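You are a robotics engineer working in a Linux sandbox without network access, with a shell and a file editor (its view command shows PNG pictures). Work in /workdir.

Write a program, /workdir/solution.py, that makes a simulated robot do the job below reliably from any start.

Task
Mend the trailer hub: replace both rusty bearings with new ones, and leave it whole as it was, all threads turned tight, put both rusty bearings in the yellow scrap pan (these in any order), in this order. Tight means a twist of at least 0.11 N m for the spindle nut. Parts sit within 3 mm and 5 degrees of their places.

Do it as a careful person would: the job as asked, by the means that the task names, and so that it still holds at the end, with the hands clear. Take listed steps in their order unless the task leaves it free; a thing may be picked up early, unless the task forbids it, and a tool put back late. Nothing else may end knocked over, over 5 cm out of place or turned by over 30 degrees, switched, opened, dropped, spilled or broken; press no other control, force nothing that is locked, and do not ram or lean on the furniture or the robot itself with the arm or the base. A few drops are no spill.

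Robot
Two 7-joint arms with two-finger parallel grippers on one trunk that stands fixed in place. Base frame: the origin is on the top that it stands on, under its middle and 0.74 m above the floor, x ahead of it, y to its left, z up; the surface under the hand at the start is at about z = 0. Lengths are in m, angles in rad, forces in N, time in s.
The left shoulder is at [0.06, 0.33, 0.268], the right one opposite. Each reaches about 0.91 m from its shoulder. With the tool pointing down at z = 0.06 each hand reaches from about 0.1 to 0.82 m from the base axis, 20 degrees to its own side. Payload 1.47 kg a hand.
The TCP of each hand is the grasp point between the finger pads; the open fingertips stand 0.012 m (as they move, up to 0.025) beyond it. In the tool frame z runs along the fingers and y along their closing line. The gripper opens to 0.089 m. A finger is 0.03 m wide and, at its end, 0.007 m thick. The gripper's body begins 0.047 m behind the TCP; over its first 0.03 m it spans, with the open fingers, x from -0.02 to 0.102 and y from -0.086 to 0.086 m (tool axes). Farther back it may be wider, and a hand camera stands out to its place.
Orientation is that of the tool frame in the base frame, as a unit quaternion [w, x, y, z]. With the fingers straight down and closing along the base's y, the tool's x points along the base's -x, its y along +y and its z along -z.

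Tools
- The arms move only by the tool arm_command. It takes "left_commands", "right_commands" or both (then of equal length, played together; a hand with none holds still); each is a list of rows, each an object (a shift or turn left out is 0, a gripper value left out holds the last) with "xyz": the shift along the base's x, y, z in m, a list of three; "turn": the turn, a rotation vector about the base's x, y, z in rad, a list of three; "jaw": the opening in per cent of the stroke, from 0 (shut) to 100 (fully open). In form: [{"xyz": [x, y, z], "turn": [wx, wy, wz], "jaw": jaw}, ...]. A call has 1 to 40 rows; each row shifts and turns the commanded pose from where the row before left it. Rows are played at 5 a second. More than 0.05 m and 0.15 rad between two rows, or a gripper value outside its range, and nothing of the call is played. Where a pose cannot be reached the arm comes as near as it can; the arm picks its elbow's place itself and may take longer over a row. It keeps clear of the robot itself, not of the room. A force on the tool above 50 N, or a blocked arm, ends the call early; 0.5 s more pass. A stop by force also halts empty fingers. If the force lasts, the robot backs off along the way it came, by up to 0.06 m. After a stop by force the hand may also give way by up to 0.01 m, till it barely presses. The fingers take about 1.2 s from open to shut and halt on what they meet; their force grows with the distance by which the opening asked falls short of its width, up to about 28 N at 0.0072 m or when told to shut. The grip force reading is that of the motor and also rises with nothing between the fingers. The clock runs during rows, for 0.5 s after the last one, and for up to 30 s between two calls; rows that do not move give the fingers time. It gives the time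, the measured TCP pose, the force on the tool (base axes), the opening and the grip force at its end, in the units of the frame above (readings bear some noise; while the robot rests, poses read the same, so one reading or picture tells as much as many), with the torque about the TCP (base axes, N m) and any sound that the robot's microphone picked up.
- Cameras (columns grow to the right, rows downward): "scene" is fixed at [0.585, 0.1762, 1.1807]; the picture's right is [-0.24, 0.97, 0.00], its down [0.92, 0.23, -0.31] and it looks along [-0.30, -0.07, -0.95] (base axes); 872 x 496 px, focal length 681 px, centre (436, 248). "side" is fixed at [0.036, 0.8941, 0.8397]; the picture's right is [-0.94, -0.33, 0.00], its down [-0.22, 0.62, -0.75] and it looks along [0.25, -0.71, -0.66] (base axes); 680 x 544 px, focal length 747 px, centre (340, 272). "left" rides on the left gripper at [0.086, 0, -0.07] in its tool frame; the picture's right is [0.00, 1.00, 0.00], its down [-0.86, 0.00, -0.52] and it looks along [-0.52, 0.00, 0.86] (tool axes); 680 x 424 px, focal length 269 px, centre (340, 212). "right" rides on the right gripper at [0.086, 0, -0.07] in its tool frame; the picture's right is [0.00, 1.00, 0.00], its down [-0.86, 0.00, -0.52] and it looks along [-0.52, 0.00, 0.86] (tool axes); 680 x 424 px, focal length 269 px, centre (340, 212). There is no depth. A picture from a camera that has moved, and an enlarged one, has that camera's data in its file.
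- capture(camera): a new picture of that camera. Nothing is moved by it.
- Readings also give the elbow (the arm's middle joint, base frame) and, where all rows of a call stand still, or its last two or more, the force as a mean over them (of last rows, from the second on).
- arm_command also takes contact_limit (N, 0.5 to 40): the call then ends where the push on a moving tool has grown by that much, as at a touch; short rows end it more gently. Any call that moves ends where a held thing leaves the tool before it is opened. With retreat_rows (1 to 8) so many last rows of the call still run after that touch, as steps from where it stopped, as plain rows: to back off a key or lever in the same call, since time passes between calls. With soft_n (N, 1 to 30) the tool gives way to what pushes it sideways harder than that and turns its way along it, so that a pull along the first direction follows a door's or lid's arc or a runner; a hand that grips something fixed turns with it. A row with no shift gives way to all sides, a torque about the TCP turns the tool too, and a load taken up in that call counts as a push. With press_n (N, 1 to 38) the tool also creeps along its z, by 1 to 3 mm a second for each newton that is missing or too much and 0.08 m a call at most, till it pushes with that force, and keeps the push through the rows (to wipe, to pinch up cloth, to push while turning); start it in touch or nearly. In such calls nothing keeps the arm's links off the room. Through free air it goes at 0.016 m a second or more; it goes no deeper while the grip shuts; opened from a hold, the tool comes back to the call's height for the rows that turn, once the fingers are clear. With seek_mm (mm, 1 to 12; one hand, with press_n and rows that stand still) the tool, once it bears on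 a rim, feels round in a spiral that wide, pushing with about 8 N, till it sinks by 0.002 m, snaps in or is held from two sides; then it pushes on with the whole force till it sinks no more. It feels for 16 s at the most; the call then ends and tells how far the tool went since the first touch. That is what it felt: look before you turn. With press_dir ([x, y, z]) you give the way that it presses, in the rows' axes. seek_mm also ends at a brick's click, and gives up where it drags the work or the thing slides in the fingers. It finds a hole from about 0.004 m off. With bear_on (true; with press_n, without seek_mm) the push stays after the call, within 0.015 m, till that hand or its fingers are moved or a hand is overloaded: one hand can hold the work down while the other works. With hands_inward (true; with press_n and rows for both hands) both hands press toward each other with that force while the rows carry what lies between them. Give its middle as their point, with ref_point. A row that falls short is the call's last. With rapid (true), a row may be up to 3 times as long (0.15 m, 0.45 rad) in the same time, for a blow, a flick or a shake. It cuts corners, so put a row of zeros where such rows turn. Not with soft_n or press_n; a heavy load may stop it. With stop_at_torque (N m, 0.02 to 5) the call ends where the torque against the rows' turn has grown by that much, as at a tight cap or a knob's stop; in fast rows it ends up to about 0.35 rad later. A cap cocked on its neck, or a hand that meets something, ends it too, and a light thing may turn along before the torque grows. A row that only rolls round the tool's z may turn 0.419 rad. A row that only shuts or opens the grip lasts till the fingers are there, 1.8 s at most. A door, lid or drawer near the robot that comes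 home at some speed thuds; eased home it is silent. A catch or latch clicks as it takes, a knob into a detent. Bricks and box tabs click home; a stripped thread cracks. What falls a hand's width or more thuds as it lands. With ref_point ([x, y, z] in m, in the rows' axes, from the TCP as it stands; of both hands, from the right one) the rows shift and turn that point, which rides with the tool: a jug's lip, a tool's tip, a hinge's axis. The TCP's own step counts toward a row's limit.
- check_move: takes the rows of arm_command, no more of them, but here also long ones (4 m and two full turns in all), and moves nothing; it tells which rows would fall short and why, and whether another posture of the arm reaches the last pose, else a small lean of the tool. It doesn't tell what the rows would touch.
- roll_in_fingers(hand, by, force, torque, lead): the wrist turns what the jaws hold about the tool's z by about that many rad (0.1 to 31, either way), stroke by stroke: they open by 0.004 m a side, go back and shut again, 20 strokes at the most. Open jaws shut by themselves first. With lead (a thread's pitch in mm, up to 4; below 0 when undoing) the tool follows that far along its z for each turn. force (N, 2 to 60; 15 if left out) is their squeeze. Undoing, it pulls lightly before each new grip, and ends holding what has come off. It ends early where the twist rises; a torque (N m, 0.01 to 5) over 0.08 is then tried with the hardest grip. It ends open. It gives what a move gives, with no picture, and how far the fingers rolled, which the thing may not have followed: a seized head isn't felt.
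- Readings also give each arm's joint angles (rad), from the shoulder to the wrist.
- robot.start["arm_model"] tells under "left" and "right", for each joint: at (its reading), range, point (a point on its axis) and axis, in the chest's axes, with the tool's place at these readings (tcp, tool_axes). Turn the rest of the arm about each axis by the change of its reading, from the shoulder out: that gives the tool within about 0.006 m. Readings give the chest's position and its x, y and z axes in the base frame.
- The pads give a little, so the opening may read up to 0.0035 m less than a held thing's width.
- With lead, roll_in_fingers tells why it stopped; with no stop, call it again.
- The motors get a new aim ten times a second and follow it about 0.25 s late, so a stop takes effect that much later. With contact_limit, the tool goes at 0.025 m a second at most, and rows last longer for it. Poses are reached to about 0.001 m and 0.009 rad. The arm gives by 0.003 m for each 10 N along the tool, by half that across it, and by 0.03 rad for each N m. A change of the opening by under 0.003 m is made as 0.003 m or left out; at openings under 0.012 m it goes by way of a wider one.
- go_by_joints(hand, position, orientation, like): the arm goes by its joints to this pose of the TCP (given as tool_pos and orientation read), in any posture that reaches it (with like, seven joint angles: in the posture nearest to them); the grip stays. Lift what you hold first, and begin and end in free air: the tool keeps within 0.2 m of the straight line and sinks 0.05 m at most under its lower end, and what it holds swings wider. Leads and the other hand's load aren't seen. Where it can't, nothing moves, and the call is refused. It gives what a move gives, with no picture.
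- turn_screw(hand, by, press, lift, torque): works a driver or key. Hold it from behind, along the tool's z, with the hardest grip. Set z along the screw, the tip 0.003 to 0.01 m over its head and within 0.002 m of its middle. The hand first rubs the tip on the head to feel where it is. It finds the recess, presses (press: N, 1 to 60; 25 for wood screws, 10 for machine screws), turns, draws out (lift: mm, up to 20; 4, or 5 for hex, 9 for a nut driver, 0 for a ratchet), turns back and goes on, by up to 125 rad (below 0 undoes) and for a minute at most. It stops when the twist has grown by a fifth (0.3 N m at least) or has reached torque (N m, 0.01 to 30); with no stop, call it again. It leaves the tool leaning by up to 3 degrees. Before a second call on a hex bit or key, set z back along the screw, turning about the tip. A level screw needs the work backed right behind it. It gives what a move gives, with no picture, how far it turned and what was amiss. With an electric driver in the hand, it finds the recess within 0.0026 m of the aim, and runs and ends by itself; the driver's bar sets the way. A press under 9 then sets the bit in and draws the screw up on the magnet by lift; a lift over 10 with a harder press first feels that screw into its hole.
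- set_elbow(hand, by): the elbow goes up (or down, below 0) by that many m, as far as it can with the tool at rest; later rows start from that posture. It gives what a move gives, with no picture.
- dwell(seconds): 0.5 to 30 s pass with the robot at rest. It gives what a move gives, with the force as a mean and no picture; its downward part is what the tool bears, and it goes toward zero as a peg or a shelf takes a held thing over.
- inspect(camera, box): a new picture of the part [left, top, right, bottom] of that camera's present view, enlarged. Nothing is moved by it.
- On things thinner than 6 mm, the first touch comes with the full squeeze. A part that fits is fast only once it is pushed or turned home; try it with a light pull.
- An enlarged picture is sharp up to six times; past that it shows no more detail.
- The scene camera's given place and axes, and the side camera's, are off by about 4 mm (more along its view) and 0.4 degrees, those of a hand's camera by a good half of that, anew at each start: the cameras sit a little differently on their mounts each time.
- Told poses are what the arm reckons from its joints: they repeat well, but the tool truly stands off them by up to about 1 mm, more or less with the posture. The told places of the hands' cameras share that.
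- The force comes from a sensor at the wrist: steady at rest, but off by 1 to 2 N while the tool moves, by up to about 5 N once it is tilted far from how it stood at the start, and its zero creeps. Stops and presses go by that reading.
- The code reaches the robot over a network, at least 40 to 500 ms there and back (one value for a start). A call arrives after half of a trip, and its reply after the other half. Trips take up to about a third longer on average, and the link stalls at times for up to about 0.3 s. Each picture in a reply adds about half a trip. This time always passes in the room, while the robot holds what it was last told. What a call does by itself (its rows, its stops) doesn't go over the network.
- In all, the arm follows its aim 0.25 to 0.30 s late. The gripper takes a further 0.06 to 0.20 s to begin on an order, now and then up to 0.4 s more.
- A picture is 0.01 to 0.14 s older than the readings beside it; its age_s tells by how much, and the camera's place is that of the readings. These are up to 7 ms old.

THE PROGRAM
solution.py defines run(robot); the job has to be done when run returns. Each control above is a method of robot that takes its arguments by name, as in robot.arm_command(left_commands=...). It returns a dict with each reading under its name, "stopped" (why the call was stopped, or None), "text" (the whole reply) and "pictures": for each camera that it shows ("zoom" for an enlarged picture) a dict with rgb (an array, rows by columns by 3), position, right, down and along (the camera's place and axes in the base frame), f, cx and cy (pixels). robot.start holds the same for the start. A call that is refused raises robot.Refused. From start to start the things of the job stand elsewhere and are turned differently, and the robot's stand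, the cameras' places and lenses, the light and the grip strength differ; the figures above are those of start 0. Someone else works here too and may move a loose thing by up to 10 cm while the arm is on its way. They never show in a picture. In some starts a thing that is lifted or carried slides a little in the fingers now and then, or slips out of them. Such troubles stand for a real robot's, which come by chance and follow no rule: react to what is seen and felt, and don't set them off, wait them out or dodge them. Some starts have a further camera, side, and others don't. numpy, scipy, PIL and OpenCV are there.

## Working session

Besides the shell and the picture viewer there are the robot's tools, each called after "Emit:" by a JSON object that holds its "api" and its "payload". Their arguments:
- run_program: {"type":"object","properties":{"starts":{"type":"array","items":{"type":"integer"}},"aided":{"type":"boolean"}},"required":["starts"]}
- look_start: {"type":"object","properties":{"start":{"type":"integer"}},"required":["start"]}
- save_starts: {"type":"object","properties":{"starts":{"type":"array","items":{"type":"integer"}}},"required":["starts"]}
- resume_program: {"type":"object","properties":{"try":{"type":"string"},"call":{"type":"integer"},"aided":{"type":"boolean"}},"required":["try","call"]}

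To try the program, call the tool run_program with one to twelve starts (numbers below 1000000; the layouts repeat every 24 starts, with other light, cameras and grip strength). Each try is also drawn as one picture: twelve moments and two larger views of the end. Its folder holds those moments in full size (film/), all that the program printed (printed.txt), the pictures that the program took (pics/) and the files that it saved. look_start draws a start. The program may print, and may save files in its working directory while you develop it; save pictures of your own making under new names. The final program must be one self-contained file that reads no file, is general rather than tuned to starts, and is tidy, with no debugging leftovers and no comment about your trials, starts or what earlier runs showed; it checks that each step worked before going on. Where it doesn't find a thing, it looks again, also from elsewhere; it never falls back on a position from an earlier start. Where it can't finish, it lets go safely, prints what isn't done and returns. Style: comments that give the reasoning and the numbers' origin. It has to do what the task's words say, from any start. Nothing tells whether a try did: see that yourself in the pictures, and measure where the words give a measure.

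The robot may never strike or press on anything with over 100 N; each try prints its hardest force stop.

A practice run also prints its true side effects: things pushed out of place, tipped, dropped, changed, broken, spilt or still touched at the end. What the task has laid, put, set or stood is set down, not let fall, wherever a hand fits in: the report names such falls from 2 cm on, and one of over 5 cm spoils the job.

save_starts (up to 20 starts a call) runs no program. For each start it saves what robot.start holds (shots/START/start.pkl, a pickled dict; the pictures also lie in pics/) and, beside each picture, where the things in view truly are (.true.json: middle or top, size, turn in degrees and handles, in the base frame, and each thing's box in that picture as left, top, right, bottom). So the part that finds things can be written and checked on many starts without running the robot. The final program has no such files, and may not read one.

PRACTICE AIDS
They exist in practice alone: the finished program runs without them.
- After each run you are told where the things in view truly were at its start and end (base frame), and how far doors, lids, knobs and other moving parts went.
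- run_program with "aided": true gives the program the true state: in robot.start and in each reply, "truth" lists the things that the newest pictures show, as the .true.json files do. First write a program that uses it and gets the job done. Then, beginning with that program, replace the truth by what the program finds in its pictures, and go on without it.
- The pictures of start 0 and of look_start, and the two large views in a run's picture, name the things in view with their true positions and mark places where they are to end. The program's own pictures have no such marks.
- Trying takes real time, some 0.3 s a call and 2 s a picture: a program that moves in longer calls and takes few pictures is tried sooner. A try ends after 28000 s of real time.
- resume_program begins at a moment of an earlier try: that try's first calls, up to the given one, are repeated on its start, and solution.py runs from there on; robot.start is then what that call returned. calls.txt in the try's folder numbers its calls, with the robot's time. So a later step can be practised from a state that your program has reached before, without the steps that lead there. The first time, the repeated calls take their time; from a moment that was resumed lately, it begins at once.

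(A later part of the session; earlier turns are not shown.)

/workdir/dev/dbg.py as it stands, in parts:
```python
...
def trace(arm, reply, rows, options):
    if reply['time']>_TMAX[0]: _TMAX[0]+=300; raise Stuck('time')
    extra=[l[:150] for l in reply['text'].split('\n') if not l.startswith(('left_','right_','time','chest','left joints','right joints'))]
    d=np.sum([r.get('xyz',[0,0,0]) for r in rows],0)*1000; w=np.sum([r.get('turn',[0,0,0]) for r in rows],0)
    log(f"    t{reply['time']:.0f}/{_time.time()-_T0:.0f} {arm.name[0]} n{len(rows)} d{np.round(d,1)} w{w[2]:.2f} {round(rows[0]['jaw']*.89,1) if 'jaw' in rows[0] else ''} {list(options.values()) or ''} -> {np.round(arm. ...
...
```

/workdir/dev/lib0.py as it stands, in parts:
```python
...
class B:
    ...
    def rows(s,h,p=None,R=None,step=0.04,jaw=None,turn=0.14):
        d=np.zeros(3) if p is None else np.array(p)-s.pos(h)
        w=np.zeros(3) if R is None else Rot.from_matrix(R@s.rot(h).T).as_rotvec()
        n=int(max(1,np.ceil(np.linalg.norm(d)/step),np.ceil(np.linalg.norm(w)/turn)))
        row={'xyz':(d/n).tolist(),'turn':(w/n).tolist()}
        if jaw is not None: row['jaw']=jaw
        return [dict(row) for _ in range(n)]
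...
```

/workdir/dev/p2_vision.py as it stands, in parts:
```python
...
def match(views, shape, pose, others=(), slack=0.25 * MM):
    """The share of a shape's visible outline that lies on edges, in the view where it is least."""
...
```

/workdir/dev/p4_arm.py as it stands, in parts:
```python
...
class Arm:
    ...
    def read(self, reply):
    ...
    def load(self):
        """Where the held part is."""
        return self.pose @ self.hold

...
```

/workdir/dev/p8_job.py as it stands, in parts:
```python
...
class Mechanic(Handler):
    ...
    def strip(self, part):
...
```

```bash
cd /workdir/runs; grep -HE "leant|blocked|struck|rammed" 0[23]*/trace.txt | sed 's/  */ /g' | cut -c1-420
```

```text
025_start26/trace.txt: t463 l n23 d[ 235.4 -168.9 -138.9] w0.51 -> [611.5 468. 318.6] hd-2.70 F[ 0. -0.1 0. ] T-0.01 w88.8 j7 0.28 el0.56 ['the left wrist leant on something, up to 15 N', 'stops so far: 1', 'stopped in row 18 (left hand): the arm was blocked; the commanded pose is now the measured one']
025_start26/trace.txt: t464 l n18 d[-191.5 132. 81.4] w-0.43 -> [611.7 467.5 322.9] hd-2.70 F[0.1 0.1 0. ] T-0.02 w88.8 j7 0.28 el0.56 ['the left wrist leant on something, up to 14 N', 'stops so far: 2', 'stopped in row 3 (left hand): the arm was blocked; the commanded pose is now the measured one']
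025_start26/trace.txt: t1165 l n23 d[ 236.4 -170.8 -139.3] w0.51 -> [608.3 467.8 318. ] hd-2.71 F[-0.3 -0.8 0. ] T0.01 w88.8 j7 0.28 el0.56 ['the left wrist leant on something, up to 45 N', 'hardest press of base, trunk or arm so far: 34 N', 'stops so far: 3', 'stopped in row 18 (left hand): the arm was blocked; the commanded pose is now the measured one']
025_start26/trace.txt: t1169 l n18 d[-188.3 132.2 82. ] w-0.43 -> [420.2 599.7 399.7] hd3.14 F[-0.2 -0.7 0. ] T0.0 w88.8 j7 -0.64 el0.56 ['the left wrist leant on something, up to 8 N', 'hardest press of base, trunk or arm so far: 34 N', 'stops so far: 3']
025_start26/trace.txt: t1752 l n23 d[ 235.3 -170.3 -140.8] w0.50 -> [607.7 464.4 316.7] hd-2.72 F[ 0.8 -0.9 0.2] T0.05 w88.8 j7 0.15 el0.56 ['the left wrist leant on something, up to 34 N', 'hardest press of base, trunk or arm so far: 34 N', 'stops so far: 4', 'stopped in row 18 (left hand): the arm was blocked; the commanded pose is now the measured one']
025_start26/trace.txt: t1757 l n18 d[-187.7 135.6 83.3] w-0.41 -> [420.6 598.5 399.8] hd-3.14 F[ 0.6 -0.9 -0.1] T0.01 w88.8 j7 -0.36 el0.55 ['the left wrist leant on something, up to 8 N', 'hardest press of base, trunk or arm so far: 34 N', 'stops so far: 4']
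025_start26/trace.txt: t2373 l n23 d[ 235.3 -170. -139.1] w0.52 -> [613. 468. 319.4] hd-2.69 F[ 0.2 -1.6 0. ] T0.08 w88.8 j7 0.27 el0.56 ['the left wrist leant on something, up to 17 N', 'hardest press of base, trunk or arm so far: 34 N', 'stops so far: 5', 'stopped in row 18 (left hand): the arm was blocked; the commanded pose is now the measured one']
025_start26/trace.txt: t2378 l n18 d[-193. 132. 80.6] w-0.44 -> [420.7 599.7 400.2] hd-3.14 F[ 0. -1. 0.] T0.01 w88.8 j7 -0.60 el0.56 ['the left wrist leant on something, up to 17 N', 'hardest press of base, trunk or arm so far: 34 N', 'stops so far: 5']
025_start26/trace.txt: t2818 l n21 d[ 55.6 169.3 0.2] w1.56 -> [555.5 344.1 313.3] hd-2.12 F[-0.2 -1.7 -0.2] T0.01 w88.8 j7 0.99 el0.56 ['the left wrist leant on something, up to 44 N', 'hardest press of base, trunk or arm so far: 34 N', 'stops so far: 6', 'stopped in row 13 (left hand): the arm was blocked; the commanded pose is now the measured one']
025_start26/trace.txt: t3030 l n23 d[ 235. -170.1 -139.4] w0.51 -> [609.1 466.6 317.2] hd-2.70 F[ 0.2 -1.5 0.1] T0.07 w88.8 j7 0.20 el0.56 ['the left wrist leant on something, up to 25 N', 'hardest press of base, trunk or arm so far: 34 N', 'stops so far: 7', 'stopped in row 18 (left hand): the arm was blocked; the commanded pose is now the measured one']
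025_start26/trace.txt: t3031 l n18 d[-189.1 133.4 82.8] w-0.43 -> [608.6 466. 320.1] hd-2.71 F[ 0.2 -1.1 0.2] T0.06 w88.8 j7 0.21 el0.56 ['the left wrist leant on something, up to 19 N', 'hardest press of base, trunk or arm so far: 34 N', 'stops so far: 8', 'stopped in row 3 (left hand): the arm was blocked; the commanded pose is now the measured one']
025_start26/trace.txt: t3624 l n23 d[ 234.9 -169.3 -140.1] w0.51 -> [611.1 467. 317.2] hd-2.70 F[ 0.4 -1.3 -0.2] T0.07 w88.8 j7 0.19 el0.56 ['the left wrist leant on something, up to 33 N', 'hardest press of base, trunk or arm so far: 34 N', 'stops so far: 9', 'stopped in row 18 (left hand): the arm was blocked (hand on something outside); the commanded pose is now the measured one']
025_start26/trace.txt: t3628 l n18 d[-191.1 133. 82.8] w-0.43 -> [420.2 599.7 400.7] hd-3.14 F[ 0.2 -1.1 -0.2] T0.02 w88.8 j7 -0.46 el0.56 ['the left wrist leant on something, up to 16 N', 'hardest press of base, trunk or arm so far: 34 N', 'stops so far: 9']
027_start1/trace.txt: t180/220 l n3 d[ 0. 0. 41.2] w0.00 -> [375.2 313.3 342.5] hd3.00 F[ 0.1 -0.9 0. ] T-0.08 w88.7 j[-1.2 0.4 1.4 1.6 -0. 2.2 0.2] ['the left wrist leant on something, up to 34 N', 'stops so far: 2', 'stopped in row 3 (left hand): the arm was blocked; the commanded pose is now the measured one']
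027_start1/trace.txt: t185/223 l n13 d[-143.4 -62.2 -111.4] w-0.33 -> [240.9 251.3 221.5] hd2.62 F[ 0.4 -0.1 0.2] T-0.01 w88.7 j[-0.6 -1.4 0.6 2.8 0.6 1.7 -0.9] ['the left wrist leant on something, up to 8 N', 'stops so far: 3']
027_start1/trace.txt: t463/633 l n19 d[-268.3 -49.2 -125. ] w0.24 -> [239.6 251.5 207.7] hd2.73 F[ 0.2 -0.1 0.4] T-0.01 w45.2 j[-0.6 -1.4 0.7 2.8 0.6 1.7 -0.8] ['the left wrist leant on something, up to 10 N', 'stops so far: 4']
027_start1/trace.txt: t1157/1384 l n16 d[-213.5 -25.8 -122.6] w-0.17 -> [242.2 248.6 210.1] hd2.72 F[ 0.2 -0.1 0.9] T0.0 w56.0 j[-0.4 -1.3 0.6 2.8 0.6 1.6 -0.6] ['the left wrist leant on something, up to 39 N', 'hardest press of base, trunk or arm so far: 39 N', 'stops so far: 6, the hardest at 57 N']
027_start28/trace.txt: t771/827 l n25 d[ 199.8 -362.6 -91.1] w0.00 -> [540.3 382.3 327.7] hd-3.12 F[-1.2 0.9 0. ] T0.02 w86.0 j[-0.3 0. 0.2 1.7 -0. 1.4 -0.1] ['the left wrist leant on something, up to 51 N', 'hardest press of base, trunk or arm so far: 50 N', 'stops so far: 3, the hardest at 59 N', 'stopped in row 18 (left hand): the arm was blocked (hand on something outside); the commanded pose is now the measured 
027_start28/trace.txt: t776/830 l n16 d[-120.3 217.7 72.3] w-0.02 -> [419.7 599.2 400.1] hd3.14 F[-1.1 1. 0.4] T0.01 w86.0 j[-0.5 -0.1 -0.1 1.6 -0. 1.6 -0.6] ['the left wrist leant on something, up to 35 N', 'hardest press of base, trunk or arm so far: 50 N', 'stops so far: 3, the hardest at 59 N']
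027_start30/trace.txt: t483/607 l n33 d[-520.2 -286.3 -58. ] w-0.80 -> [120.3 -0.7 270.5] hd1.57 F[ 0.1 -0.3 0.2] T0.0 w88.8 j[ 0. -1. 0.9 2.3 0.8 1.6 -0.9] ['the left wrist leant on something, up to 10 N', 'stops so far: 2, the hardest at 50 N']
027_start35/trace.txt: t380/479 l n40 d[-327.7 -584.5 -261.5] w-1.10 -> [ 193.8 -292.4 112.5] hd1.05 F[-0.1 -0.1 -0.1] T0.0 w88.8 j[ 0.8 0.6 0.6 1.8 -0.1 0.6 -0.8] ['the left wrist leant on something, up to 13 N', 'stops so far: 2, the hardest at 94 N']
027_start35/trace.txt: t730/824 l n26 d[ 218.6 -18.9 -138.3] w0.00 -> [617.7 471.5 310.3] hd-3.14 F[-0.4 0.5 -0.3] T-0.02 w88.8 j[ 0.6 0.3 -1. 1.7 0.3 1.1 -0.5] ['the left wrist leant on something, up to 34 N', 'stops so far: 4, the hardest at 94 N', 'stopped in row 12 (left hand): the arm was blocked; the commanded pose is now the measured one']
027_start35/trace.txt: t734/827 l n16 d[-197.7 128.5 89.7] w-0.00 -> [419.2 599.9 399.8] hd3.14 F[-0.3 0.4 -0.2] T-0.01 w88.8 j[ 0.6 -0.2 -1.1 1.6 -0.2 1.6 -0.5] ['the left wrist leant on something, up to 10 N', 'stops so far: 4, the hardest at 94 N']
027_start35/trace.txt: t843/924 l n24 d[ 205.8 -5.1 -137.3] w-0.51 -> [617.2 498.8 314.9] hd-2.81 F[-0.7 1. -0.5] T-0.02 w88.8 j[ 0.5 0.2 -0.8 1.7 0.1 1.1 -0.1] ['the left wrist leant on something, up to 82 N', 'stops so far: 5, the hardest at 94 N', 'stopped in row 10 (left hand): the arm was blocked; the commanded pose is now the measured one']
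029_start1/trace.txt: t43/29 l n7 d[59.7 99.8 49.2] w0.01 [10] -> [319.2 484.1 519.1] hd-3.14 F[ 0.4 -1. 0.3] T-0.13 w88.7 j[ 0.2 0.4 -0.6 1.1 -0.7 2.7 -1.1] ['the left wrist leant on something, up to 37 N', 'stops so far: 1', 'stopped in row 3 (left hand): the arm was blocked; the commanded pose is now the measured one']
029_start1/trace.txt: t45/30 l n14 d[-19.2 265.9 30.9] w-0.00 [10] -> [318.1 496.9 520.3] hd-3.14 F[-0.3 -0.8 0.1] T-0.11 w88.7 j[ 0.2 0.4 -0.6 1.1 -0.8 2.7 -1.1] ['the left wrist leant on something, up to 22 N', 'stops so far: 2', 'stopped in row 2 (left hand): the arm was blocked; the commanded pose is now the measured one']
029_start35/trace.txt: t42/29 l n7 d[59.5 99.9 50. ] w-0.00 [10] -> [319.3 482.8 516.4] hd-3.14 F[ 0.5 0.1 -2. ] T0.0 w88.8 j[ 0.3 0.4 -0.8 1.1 -0.7 2.7 -1.1] ['the left wrist leant on something, up to 34 N', 'stops so far: 1', 'stopped in row 3 (left hand): the arm was blocked; the commanded pose is now the measured one']
029_start35/trace.txt: t44/31 l n14 d[-19.3 267.2 33.6] w-0.00 [10] -> [317.8 502. 518.9] hd-3.14 F[ 0.7 0.1 -2. ] T0.0 w88.8 j[ 0.2 0.5 -0.7 1.1 -0.7 2.7 -1.1] ['the left wrist leant on something, up to 18 N', 'stops so far: 2', 'stopped in row 2 (left hand): the arm was blocked; the commanded pose is now the measured one']
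033_start57/trace.txt: t800/1210 l n4 d[ -0.9 1.2 -14.8] w0.00 [8] -> [215.5 74.3 72.2] hd1.30 F[-0.9 -2.1 -0.5] T0.05 w56.0 j[ 1.5 -1.6 -2. 3. -1.6 0.9 -0.6] ['the left forearm leant on something, up to 39 N', 'hardest press of base, trunk or arm so far: 34 N', 'stops so far: 1', 'stopped in row 4 (left hand): the arm was blocked (forearm on something outside); the commanded pose is now the measured one']
033_start64/trace.txt: t1870/2797 l n39 d[ 0. 0. -76.3] w0.00 [4] -> [298.3 -22.3 62.6] hd2.08 F[0.2 0. 1. ] T-0.05 w58.0 j[ 1.2 0.4 -0.4 2.9 -0.3 -0.9 0.2] ['the left forearm leant on something, up to 57 N', 'hardest press of base, trunk or arm so far: 56 N', 'stops so far: 1', 'stopped in row 10 (left hand): the arm was blocked (forearm on something outside); the commanded pose is now the measured one']
033_start64/trace.txt: t1872/2801 l n4 d[ 0. 0. -1.] w0.00 -> [298.7 -23.1 63.4] hd2.08 F[ 0.3 -0.2 0.9] T-0.05 w58.0 j[ 1.2 0.4 -0.4 2.9 -0.3 -1. 0.2] ['the left forearm leant on something, up to 21 N', 'hardest press of base, trunk or arm so far: 56 N', 'stops so far: 1']
033_start64/trace.txt: t1873/2805 l n35 d[ 0. 0. -68.4] w0.00 [4] -> [300.2 -28. 62.1] hd2.08 F[0.3 0. 0.9] T-0.06 w58.0 j[ 1.2 0.4 -0.4 2.9 -0.3 -1. 0.2] ['the left forearm leant on something, up to 57 N', 'hardest press of base, trunk or arm so far: 56 N', 'stops so far: 2', 'stopped in row 5 (left hand): the arm was blocked (forearm on something outside); the commanded pose is now the measured one']
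033_start64/trace.txt: t1875/2809 l n4 d[ 0. 0. -1.] w0.00 -> [300.1 -28.5 61.8] hd2.08 F[0.3 0. 0.9] T-0.05 w58.0 j[ 1.2 0.4 -0.4 2.9 -0.3 -1. 0.2] ['the left forearm leant on something, up to 11 N', 'hardest press of base, trunk or arm so far: 56 N', 'stops so far: 2']
033_start64/trace.txt: t1876/2814 l n34 d[ 0. 0. -66.8] w0.00 [4] -> [301. -33.1 57.2] hd2.07 F[-0.1 0. 1.7] T-0.02 w58.0 j[ 1.2 0.5 -0.3 2.8 -0.3 -1. 0.2] ['the left forearm leant on something, up to 58 N', 'hardest press of base, trunk or arm so far: 58 N', 'stops so far: 2', "stopped in row 6 (left hand): the force on the tool changed by as much as was asked; the commanded pose now lies on the row's line, as far a
033_start64/trace.txt: t1878/2817 l n4 d[ 0. 0. -1.] w0.00 -> [301.1 -33.4 57.2] hd2.07 F[-0.2 0.2 3.8] T-0.01 w58.0 j[ 1.2 0.5 -0.3 2.8 -0.3 -1. 0.2] ['the left forearm leant on something, up to 5 N', 'hardest press of base, trunk or arm so far: 58 N', 'stops so far: 2']
033_start64/trace.txt: t1880/2821 l n4 d[ 0. 0. -1.] w0.00 -> [301.2 -33.6 57.1] hd2.07 F[-0.5 1. 5.9] T-0.02 w58.0 j[ 1.2 0.5 -0.3 2.8 -0.3 -1. 0.2] ['the left forearm leant on something, up to 6 N', 'hardest press of base, trunk or arm so far: 58 N', 'stops so far: 2']
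033_start64/trace.txt: t1881/2824 l n4 d[-0.1 0.2 1. ] w0.00 -> [301.1 -33.6 57.1] hd2.07 F[ 0.6 -0.6 3.7] T-0.02 w58.0 j[ 1.2 0.5 -0.3 2.8 -0.3 -1. 0.2] ['the left forearm leant on something, up to 6 N', 'hardest press of base, trunk or arm so far: 58 N', 'stops so far: 2']
033_start64/trace.txt: t1882/2828 l n4 d[ 0.1 -0.1 0.3] w0.00 -> [301.1 -33.5 57.1] hd2.07 F[ 0.6 -0.5 4. ] T-0.03 w58.0 j[ 1.2 0.5 -0.3 2.8 -0.3 -1. 0.2] ['the left forearm leant on something, up to 6 N', 'hardest press of base, trunk or arm so far: 58 N', 'stops so far: 2']
033_start64/trace.txt: t1884/2832 l n4 d[ 0.1 -0. 0.4] w0.00 -> [300.9 -33. 57.2] hd2.07 F[ 0.2 -0.5 2. ] T-0.03 w58.0 j[ 1.2 0.5 -0.3 2.8 -0.3 -1. 0.2] ['the left forearm leant on something, up to 5 N', 'hardest press of base, trunk or arm so far: 58 N', 'stops so far: 2']
```

```bash
cd /workdir; python3 - <<'EOF'
import pickle,glob
f=sorted(glob.glob('shots/*/start.pkl'))[0]; s=pickle.load(open(f,'rb'))
import numpy as np
np.set_printoptions(precision=4,suppress=True)
for k,v in s['arm_model']['left'].items(): print(k,np.array(v).tolist())
print(s['left_elbow'],s['left_joint angles'],s['left_tool_pos'])
EOF
grep -n "leant" runs/033_start57/trace.txt | cut -c1-900; ls runs/033_start57/film runs/033_start57 | head -40
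```

```text
at [-0.59481, -0.29182, 0.03526, 1.95128, 0.0103, 1.48213, 2.57977]
range [[-3.05433, 3.05433], [-2.02458, 2.05949], [-3.05433, 3.05433], [-0.05236, 3.15905], [-3.05433, 3.05433], [-1.65806, 3.10669], [-3.05433, 3.05433]]
point [[0.06, 0.33, 0.0], [0.06, 0.33, 0.0], [-0.0098, 0.2828, 0.2807], [0.0329, 0.3094, 0.2957], [0.3278, 0.4941, 0.3425], [0.3278, 0.4941, 0.3425], [0.3921, 0.5346, 0.2455]]
axis [[0.0, 0.0, -1.0], [-0.5603, 0.8283, 0.0], [0.2382, 0.1612, -0.9577], [-0.532, 0.8467, 0.0101], [-0.8429, -0.5306, 0.0888], [-0.5328, 0.8463, -0.0001], [0.0002, 0.0003, 1.0]]
slides [False, False, False, False, False, False, False]
tcp [0.3921, 0.5346, 0.0957]
tool_axes [[-1.0, 0.0, 0.0002], [0.0, 1.0, -0.0003], [-0.0002, -0.0003, -1.0]]
[0.0329, 0.309, 0.5638] [-0.595, -0.291, 0.035, 1.951, 0.01, 1.482, 2.58] [0.3921, 0.5347, 0.3637]
417:    t800/1210 l n4 d[ -0.9   1.2 -14.8] w0.00  [8] -> [215.5  74.3  72.2] hd1.30 F[-0.9 -2.1 -0.5] T0.05 w56.0 j[ 1.5 -1.6 -2.   3.  -1.6  0.9 -0.6] ['the left forearm leant on something, up to 39 N', 'hardest press of base, trunk or arm so far: 34 N', 'stops so far: 1', 'stopped in row 4 (left hand): the arm was blocked (forearm on something outside); the commanded pose is now the measured one']
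runs/033_start57:
calls.txt
film
film.png
pics
printed.txt
solution.py
trace.txt

runs/033_start57/film:
00_0s.png
01_65s.png
02_167s.png
03_244s.png
04_376s.png
05_529s.png
06_744s.png
07_875s.png
08_1016s.png
09_1204s.png
10_1493s.png
11_1613s.png
```

```bash
cd /workdir; cat > /tmp/fk.py <<'EOF'
import pickle,glob,re,numpy as np
from scipy.spatial.transform import Rotation as Ro
np.set_printoptions(precision=3,suppress=True,linewidth=200)
s=pickle.load(open(sorted(glob.glob('/workdir/shots/*/start.pkl'))[0],'rb'))
def fk(side,q):
    m=s['arm_model'][side]; P=np.array(m['point']+[m['tcp']]); A=np.array(m['axis']+[np.array(m['tool_axes'])[2]]); 
    for i in range(7):
        R=Ro.from_rotvec(A[i]*(q[i]-m['at'][i])).as_matrix(); P[i+1:]=(P[i+1:]-P[i])@R.T+P[i]; A[i+1:]=A[i+1:]@R.T
    return P+[0,0,0.268],A
if __name__=='__main__':
  for q in ([1.5,-1.6,-2.,3.,-1.6,0.9,-0.6],[1.2,0.4,-0.4,2.9,-0.3,-0.9,0.2],[2.4,-1.4,-1.9,2.8,-2.5,0.9,1.1],[0.9,-1.1,-0.5,3.1,-0.5,1.2,-0.8]):
    P,A=fk('left',q); print(q,'elbow',P[3],'wrist',P[4],'j7',P[6],'tcp',P[7],'forearm axis',A[4])
EOF
python3 /tmp/fk.py; ls runs/033_start64/film; grep -n "t1870" runs/033_start64/trace.txt | cut -c1-30; n=$(grep -n "t1870" runs/033_start64/trace.txt | head -1| cut -d: -f1); sed -n "$((n-6)),$((n))p" runs/033_start64/trace.txt | cut -c1-200
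```

```text
[1.5, -1.6, -2.0, 3.0, -1.6, 0.9, -0.6] elbow [0.087 0.625 0.238] wrist [0.224 0.304 0.195] j7 [0.236 0.185 0.165] tcp [0.209 0.088 0.054] forearm axis [-0.198  0.98   0.03 ]
[1.2, 0.4, -0.4, 2.9, -0.3, -0.9, 0.2] elbow [0.137 0.189 0.519] wrist [0.198 0.201 0.173] j7 [0.252 0.093 0.152] tcp [0.305 0.007 0.041] forearm axis [-0.023 -0.197  0.98 ]
[2.4, -1.4, -1.9, 2.8, -2.5, 0.9, 1.1] elbow [0.309 0.49  0.301] wrist [0.221 0.169 0.191] j7 [0.185 0.064 0.137] tcp [ 0.218 -0.028  0.024] forearm axis [0.457 0.848 0.267]
[0.9, -1.1, -0.5, 3.1, -0.5, 1.2, -0.8] elbow [-0.07   0.534  0.442] wrist [0.175 0.296 0.36 ] j7 [0.22  0.243 0.258] tcp [0.215 0.251 0.109] forearm axis [-0.579  0.698  0.421]
00_0s.png
01_89s.png
02_238s.png
03_440s.png
04_816s.png
05_958s.png
06_1208s.png
07_1479s.png
08_1828s.png
09_2026s.png
10_2233s.png
11_2295s.png
999:    t1870/2797 l n39 d[  0
    t1858/2779 l n1 d[0 0 0] w0.00 0.0  -> [260.2 -12.6  49.8] hd2.09 F[0.1 0.6 1.4] T0.0 w58.0 j[ 1.4  0.5 -0.4  1.9  0.2  1.3 -0.1] 
    t1859/2782 l n3 d[0 0 0] w0.00   -> [260.2 -12.6  49.8] hd2.09 F[0.2 0.5 1.5] T0.0 w58.0 j[ 1.4  0.5 -0.4  1.9  0.2  1.3 -0.1] 
  CHOSE left [ 0.296 -0.014  0.056] yaw 2.09 tilt 0.8 cost 1.12
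    t1864/2789 l n18 d[36.  -1.9 50.8] w0.00   -> [296.2 -13.8 100.6] hd2.09 F[0.2 0.1 0.9] T-0.05 w58.0 j[ 1.3  0.1 -0.4  2.9 -0.3 -0.7  0.1] 
    t1866/2791 l n3 d[ -0.   -0.7 -29.5] w0.00  [8] -> [296.3 -14.5  71.3] hd2.09 F[ 0.3 -0.2  1.1] T-0.06 w58.0 j[ 1.2  0.3 -0.4  2.9 -0.3 -0.9  0.1] 
    t1868/2792 l n3 d[0 0 0] w0.00   -> [296.2 -14.4  71.3] hd2.09 F[ 0.2 -0.2  1.1] T-0.05 w58.0 j[ 1.2  0.3 -0.4  2.9 -0.3 -0.9  0.1] 
    t1870/2797 l n39 d[  0.    0.  -76.3] w0.00  [4] -> [298.3 -22.3  62.6] hd2.08 F[0.2 0.  1. ] T-0.05 w58.0 j[ 1.2  0.4 -0.4  2.9 -0.3 -0.9  0.2] ['the left forearm leant on something, up to 57 N',
```

View /workdir/runs/033_start57/film.png

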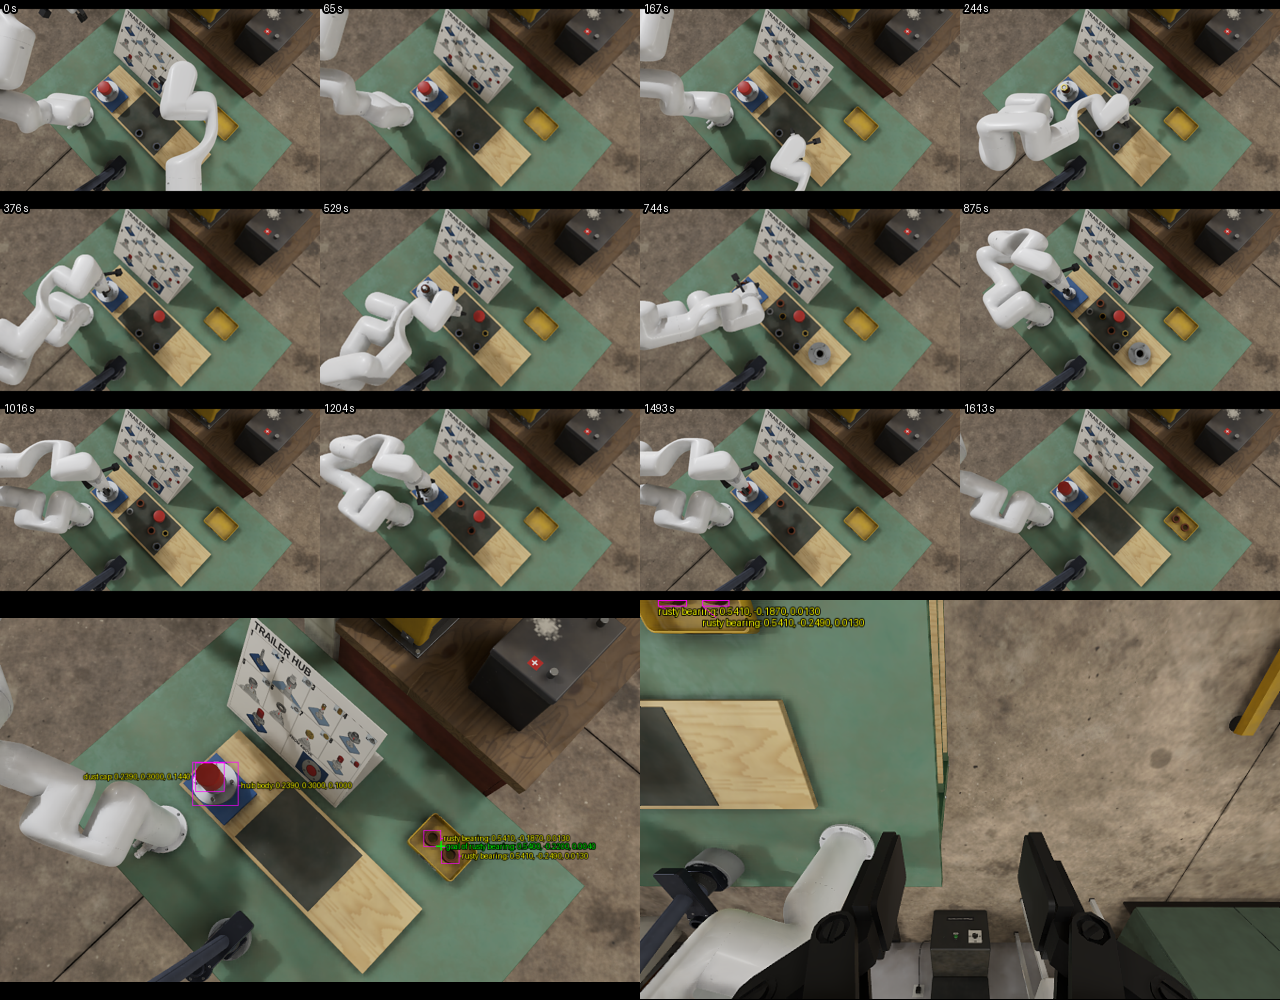

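```bash
cd /workdir; cat > /tmp/t24.py <<'EOF'
exec(open('/tmp/fk.py').read().split("if __name__")[0])
def refine(side,q,p):
    q=np.array(q,float)
    for _ in range(2):
        P,A=fk(side,q); J=np.array([np.cross(A[i],P[7]-P[i]) for i in range(7)]).T
        q+=np.linalg.pinv(J)@(p-P[7])
    return fk(side,q)
for f in sorted(glob.glob('/workdir/runs/03[0-9]*/trace.txt')+glob.glob('/workdir/runs/027*/trace.txt')):
    stand=None; last=None; step=''; rows=[]
    for l in open(f):
        m=re.match(r'STAND \[(.*?)\]',l)
        if m: stand=np.array(m[1].split(),float)/1000
        if l.startswith('STEP'): step=l[5:].strip()
        m=re.match(r'    t(\d+)/\d+ (\w) .*-> \[(.*?)\] hd(\S+) .* j\[(.*?)\]',l)
        if m and stand is not None:
            p=np.array(m[3].split(),float)/1000
            if p[2]>0.11: continue
            q=np.array(m[5].split(),float); side='left' if m[2]=='l' else 'right'
            P,A=fk(side,q)
            if P[4,2]>0.25: continue
            P,A=refine(side,q,p)
            pts=P[4]+np.linspace(0,0.25,26)[:,None]*A[4]
            d=np.hypot(np.linalg.norm(pts[:,:2]-stand,axis=1),np.maximum(pts[:,2]-0.15,0))
            rows.append((step,d.min(),int(d.argmin()),p,float(m[4]),P[4],P[3],q,m[1],m[2]))
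    for st,g in __import__('itertools').groupby(rows,key=lambda r:r[0]):
        r=min(g,key=lambda r:r[1]); print(f.split('/')[3],r[9],st[:22].ljust(22),'d %.3f at%2d'%r[1:3],'tcp',r[3],'hd',r[4],'W',r[5],'Ez %.2f'%r[6][2],r[7])
EOF
python3 /tmp/t24.py | sed 's/  */ /g; s/\[ /[/g; s/ \]/]/g'
```

```text
027_start1 l taking the rusty inner d 0.375 at 9 tcp [0.278 -0.233 0.045] hd 1.83 W [0.185 -0.116 0.255] Ez 0.48 [1.6 0.6 -0.4 2. 2.4 0.2 -2.2]
027_start1 l fitting the new inner d 0.141 at 0 tcp [0.24 -0.052 0.046] hd 2.09 W [0.143 0.152 0.171] Ez 0.51 [1.7 0.4 -0.5 2.9 -0. -0.9 0.3]
027_start27 l taking the rusty inner d 0.267 at 0 tcp [0.215 -0.114 0.045] hd 2.11 W [0.153 0.099 0.177] Ez 0.47 [-0.9 -0.7 2.2 2.7 -0.2 -0.8 0.8]
027_start34 l taking the rusty inner d 0.108 at 8 tcp [0.219 -0.073 0.045] hd 1.83 W [0.242 0.13 0.203] Ez 0.34 [2.6 -1.3 -1.8 2.7 -2.5 0.7 1.3]
027_start34 l fitting the new inner d 0.317 at 0 tcp [0.257 -0.172 0.044] hd 1.84 W [0.146 -0.04 0.236] Ez 0.46 [-0.8 -0.8 2.1 2.3 2.4 0.6 -1.9]
032_start52 l fitting the new inner d 0.268 at 0 tcp [0.318 -0.1 0.046] hd 2.1 W [0.169 0.005 0.23] Ez 0.44 [-0.8 -0.9 1.9 2.4 2.5 0.6 -1.8]
032_start53 l taking the rusty inner d 0.318 at 0 tcp [0.239 -0.174 0.044] hd 1.82 W [0.141 -0.037 0.24] Ez 0.47 [-0.8 -0.7 2.1 2.3 2.4 0.6 -2.]
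032_start54 l taking the rusty inner d 0.150 at 7 tcp [0.318 -0.072 0.047] hd 1.83 W [0.199 0.099 0.199] Ez 0.43 [2.9 -0.9 -2. 2.7 0.4 -0.7 -1.2]
032_start54 l fitting the new inner d 0.242 at 0 tcp [0.242 0.259 0.095] hd 1.31 W [0.355 0.447 0.231] Ez 0.51 [1.8 -0.5 -2.2 2.5 -2.9 -0.8 0.7]
032_start59 l taking the rusty inner d 0.325 at 3 tcp [0.299 -0.173 0.044] hd 1.82 W [0.218 -0.057 0.26] Ez 0.51 [1.5 0.5 -0.4 2.2 2.4 0.3 -2.4]
032_start59 l fitting the new inner d 0.206 at 0 tcp [0.248 -0.119 0.046] hd 2.09 W [0.127 0.078 0.163] Ez 0.50 [1.2 0.5 0.1 2.7 0.3 -0.8 -0.1]
032_start61 l taking the rusty inner d 0.109 at 8 tcp [0.22 -0.073 0.046] hd 1.83 W [0.231 0.128 0.208] Ez 0.34 [2.6 -1.3 -1.8 2.7 -2.5 0.8 1.2]
032_start61 l fitting the new inner d 0.389 at 7 tcp [0.246 -0.25 0.044] hd 1.83 W [0.138 -0.122 0.24] Ez 0.46 [2. 0.7 -0.7 2. 2.4 0.3 -2.]
032_start65 l taking the rusty inner d 0.132 at17 tcp [0.238 -0.173 0.044] hd 1.83 W [0.247 0.037 0.194] Ez 0.24 [2.8 -1.6 -1.8 2.4 -2.4 1. 1.]
032_start65 l fitting the new inner d 0.116 at 9 tcp [0.232 -0.088 0.047] hd 1.85 W [0.243 0.116 0.205] Ez 0.33 [2.6 -1.3 -1.8 2.6 -2.5 0.8 1.2]
032_start66 l taking the rusty inner d 0.328 at 0 tcp [0.332 -0.117 0.059] hd 2.63 W [0.226 0.035 0.238] Ez 0.44 [-0.9 -0.9 1.9 2.4 -0.7 -0.4 1.7]
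032_start66 l fitting the new inner d 0.145 at 0 tcp [0.235 0.008 0.046] hd 2.02 W [0.171 0.225 0.17] Ez 0.49 [1.8 0.6 -0.8 3. -0.4 -1.2 0.4]
032_start68 l taking the rusty inner d 0.169 at15 tcp [0.219 -0.173 0.044] hd 1.83 W [0.242 0.028 0.205] Ez 0.33 [2.9 -1.3 -1.8 2.4 -2.4 0.8 1.3]
032_start68 l fitting the new inner d 0.246 at 0 tcp [0.242 0.259 0.096] hd 1.38 W [0.289 0.479 0.223] Ez 0.54 [-0.1 0.3 -0.5 2.7 -2.4 -1. 0.1]
032_start70 l taking the rusty inner d 0.104 at 1 tcp [0.223 -0.072 0.061] hd 1.35 W [0.23 0.153 0.188] Ez 0.49 [2.9 -0.6 -2.2 2.7 -0.7 -0.4 -0.5]
032_start70 l fitting the new inner d 0.244 at 0 tcp [0.236 0.243 0.097] hd -2.05 W [0.168 0.03 0.225] Ez 0.52 [-1.3 -0.4 2.5 2.5 2.7 -0.9 -0.5]
032_start71 l taking the rusty inner d 0.354 at 7 tcp [0.337 -0.213 0.06] hd 1.84 W [0.233 -0.093 0.264] Ez 0.49 [1.6 0.6 -0.4 2. 2.2 0.3 -2.1]
032_start71 l fitting the new inner d 0.120 at 0 tcp [0.232 0.004 0.047] hd 2.09 W [0.21 0.175 0.239] Ez 0.47 [2.4 -0.8 -1.7 2.9 -2.6 0.7 1.9]
032_start71 l fitting the spacer d 0.160 at 0 tcp [0.357 0.226 0.062] hd 2.13 W [0.218 0.402 0.19] Ez 0.27 [1. -1.5 -2. 3. -1.8 0.7 -0.3]
033_start50 l fitting the new inner d 0.126 at 0 tcp [0.313 -0.081 0.069] hd 2.1 W [0.24 0.132 0.196] Ez 0.51 [1.7 0.5 -0.8 2.7 -0.5 -0.8 0.6]
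033_start55 l fitting the new inner d 0.187 at 0 tcp [0.194 -0.137 0.067] hd 1.83 W [0.16 0.085 0.194] Ez 0.52 [1.7 0.4 -0.5 2.7 -0.3 -0.7 0.3]
033_start56 l taking the rusty inner d 0.129 at17 tcp [0.238 -0.172 0.045] hd 1.85 W [0.247 0.038 0.195] Ez 0.24 [2.8 -1.6 -1.8 2.4 -2.4 1. 1.1]
033_start56 l fitting the new inner d 0.072 at 7 tcp [0.201 -0.04 0.045] hd 1.83 W [0.212 0.165 0.201] Ez 0.30 [2.4 -1.4 -1.9 2.8 -2.5 0.9 1.1]
033_start57 l fitting the new inner d 0.050 at 0 tcp [0.215 0.074 0.072] hd 1.3 W [0.226 0.3 0.198] Ez 0.23 [1.5 -1.6 -2. 3. -1.6 0.9 -0.6]
033_start58 l fitting the new inner d 0.203 at 0 tcp [0.303 -0.153 0.067] hd 2.1 W [0.254 0.056 0.21] Ez 0.47 [1.9 0.7 -1. 2.4 -0.6 -0.7 1.]
033_start58 r fitting the spacer d 0.359 at25 tcp [0.242 -0.095 0.064] hd -1.37 W [0.213 -0.303 0.215] Ez 0.44 [1.7 -0.9 -1.8 3.1 -0.6 0.2 -1.2]
033_start64 l taking the rusty inner d 0.174 at10 tcp [0.337 -0.092 0.046] hd 1.83 W [0.218 0.063 0.214] Ez 0.41 [2.9 -1. -1.9 2.5 0.6 -0.7 -1.5]
033_start64 l fitting the dust cap d 0.068 at 0 tcp [0.296 -0.014 0.057] hd 2.08 W [0.207 0.197 0.175] Ez 0.51 [1.5 0.5 -0.7 2.9 -0.4 -1. 0.3]
033_start67 l taking the rusty inner d 0.314 at 0 tcp [0.237 -0.173 0.045] hd 1.81 W [0.14 -0.036 0.241] Ez 0.47 [-0.8 -0.7 2.1 2.3 2.4 0.6 -2.]
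033_start67 l fitting the new inner d 0.264 at 0 tcp [0.234 -0.095 0.046] hd 1.84 W [0.126 0.029 0.245] Ez 0.49 [-0.6 -0.7 1.9 2.6 2.5 0.6 -2.1]
033_start69 l taking the rusty inner d 0.172 at15 tcp [0.239 -0.172 0.045] hd 1.84 W [0.252 0.029 0.206] Ez 0.33 [2.9 -1.3 -1.8 2.4 -2.4 0.8 1.3]
033_start69 l fitting the new inner d 0.246 at 4 tcp [0.243 0.26 0.097] hd 1.31 W [0.284 0.486 0.214] Ez 0.51 [0.4 0.5 -0.9 2.7 -2.2 -1.2 -0.1]
033_start69 l fitting the spacer d 0.131 at 0 tcp [0.406 0.182 0.037] hd 2.72 W [0.286 0.372 0.165] Ez 0.30 [1.5 -1.4 -2. 2.8 -2.4 0.5 1.]
```

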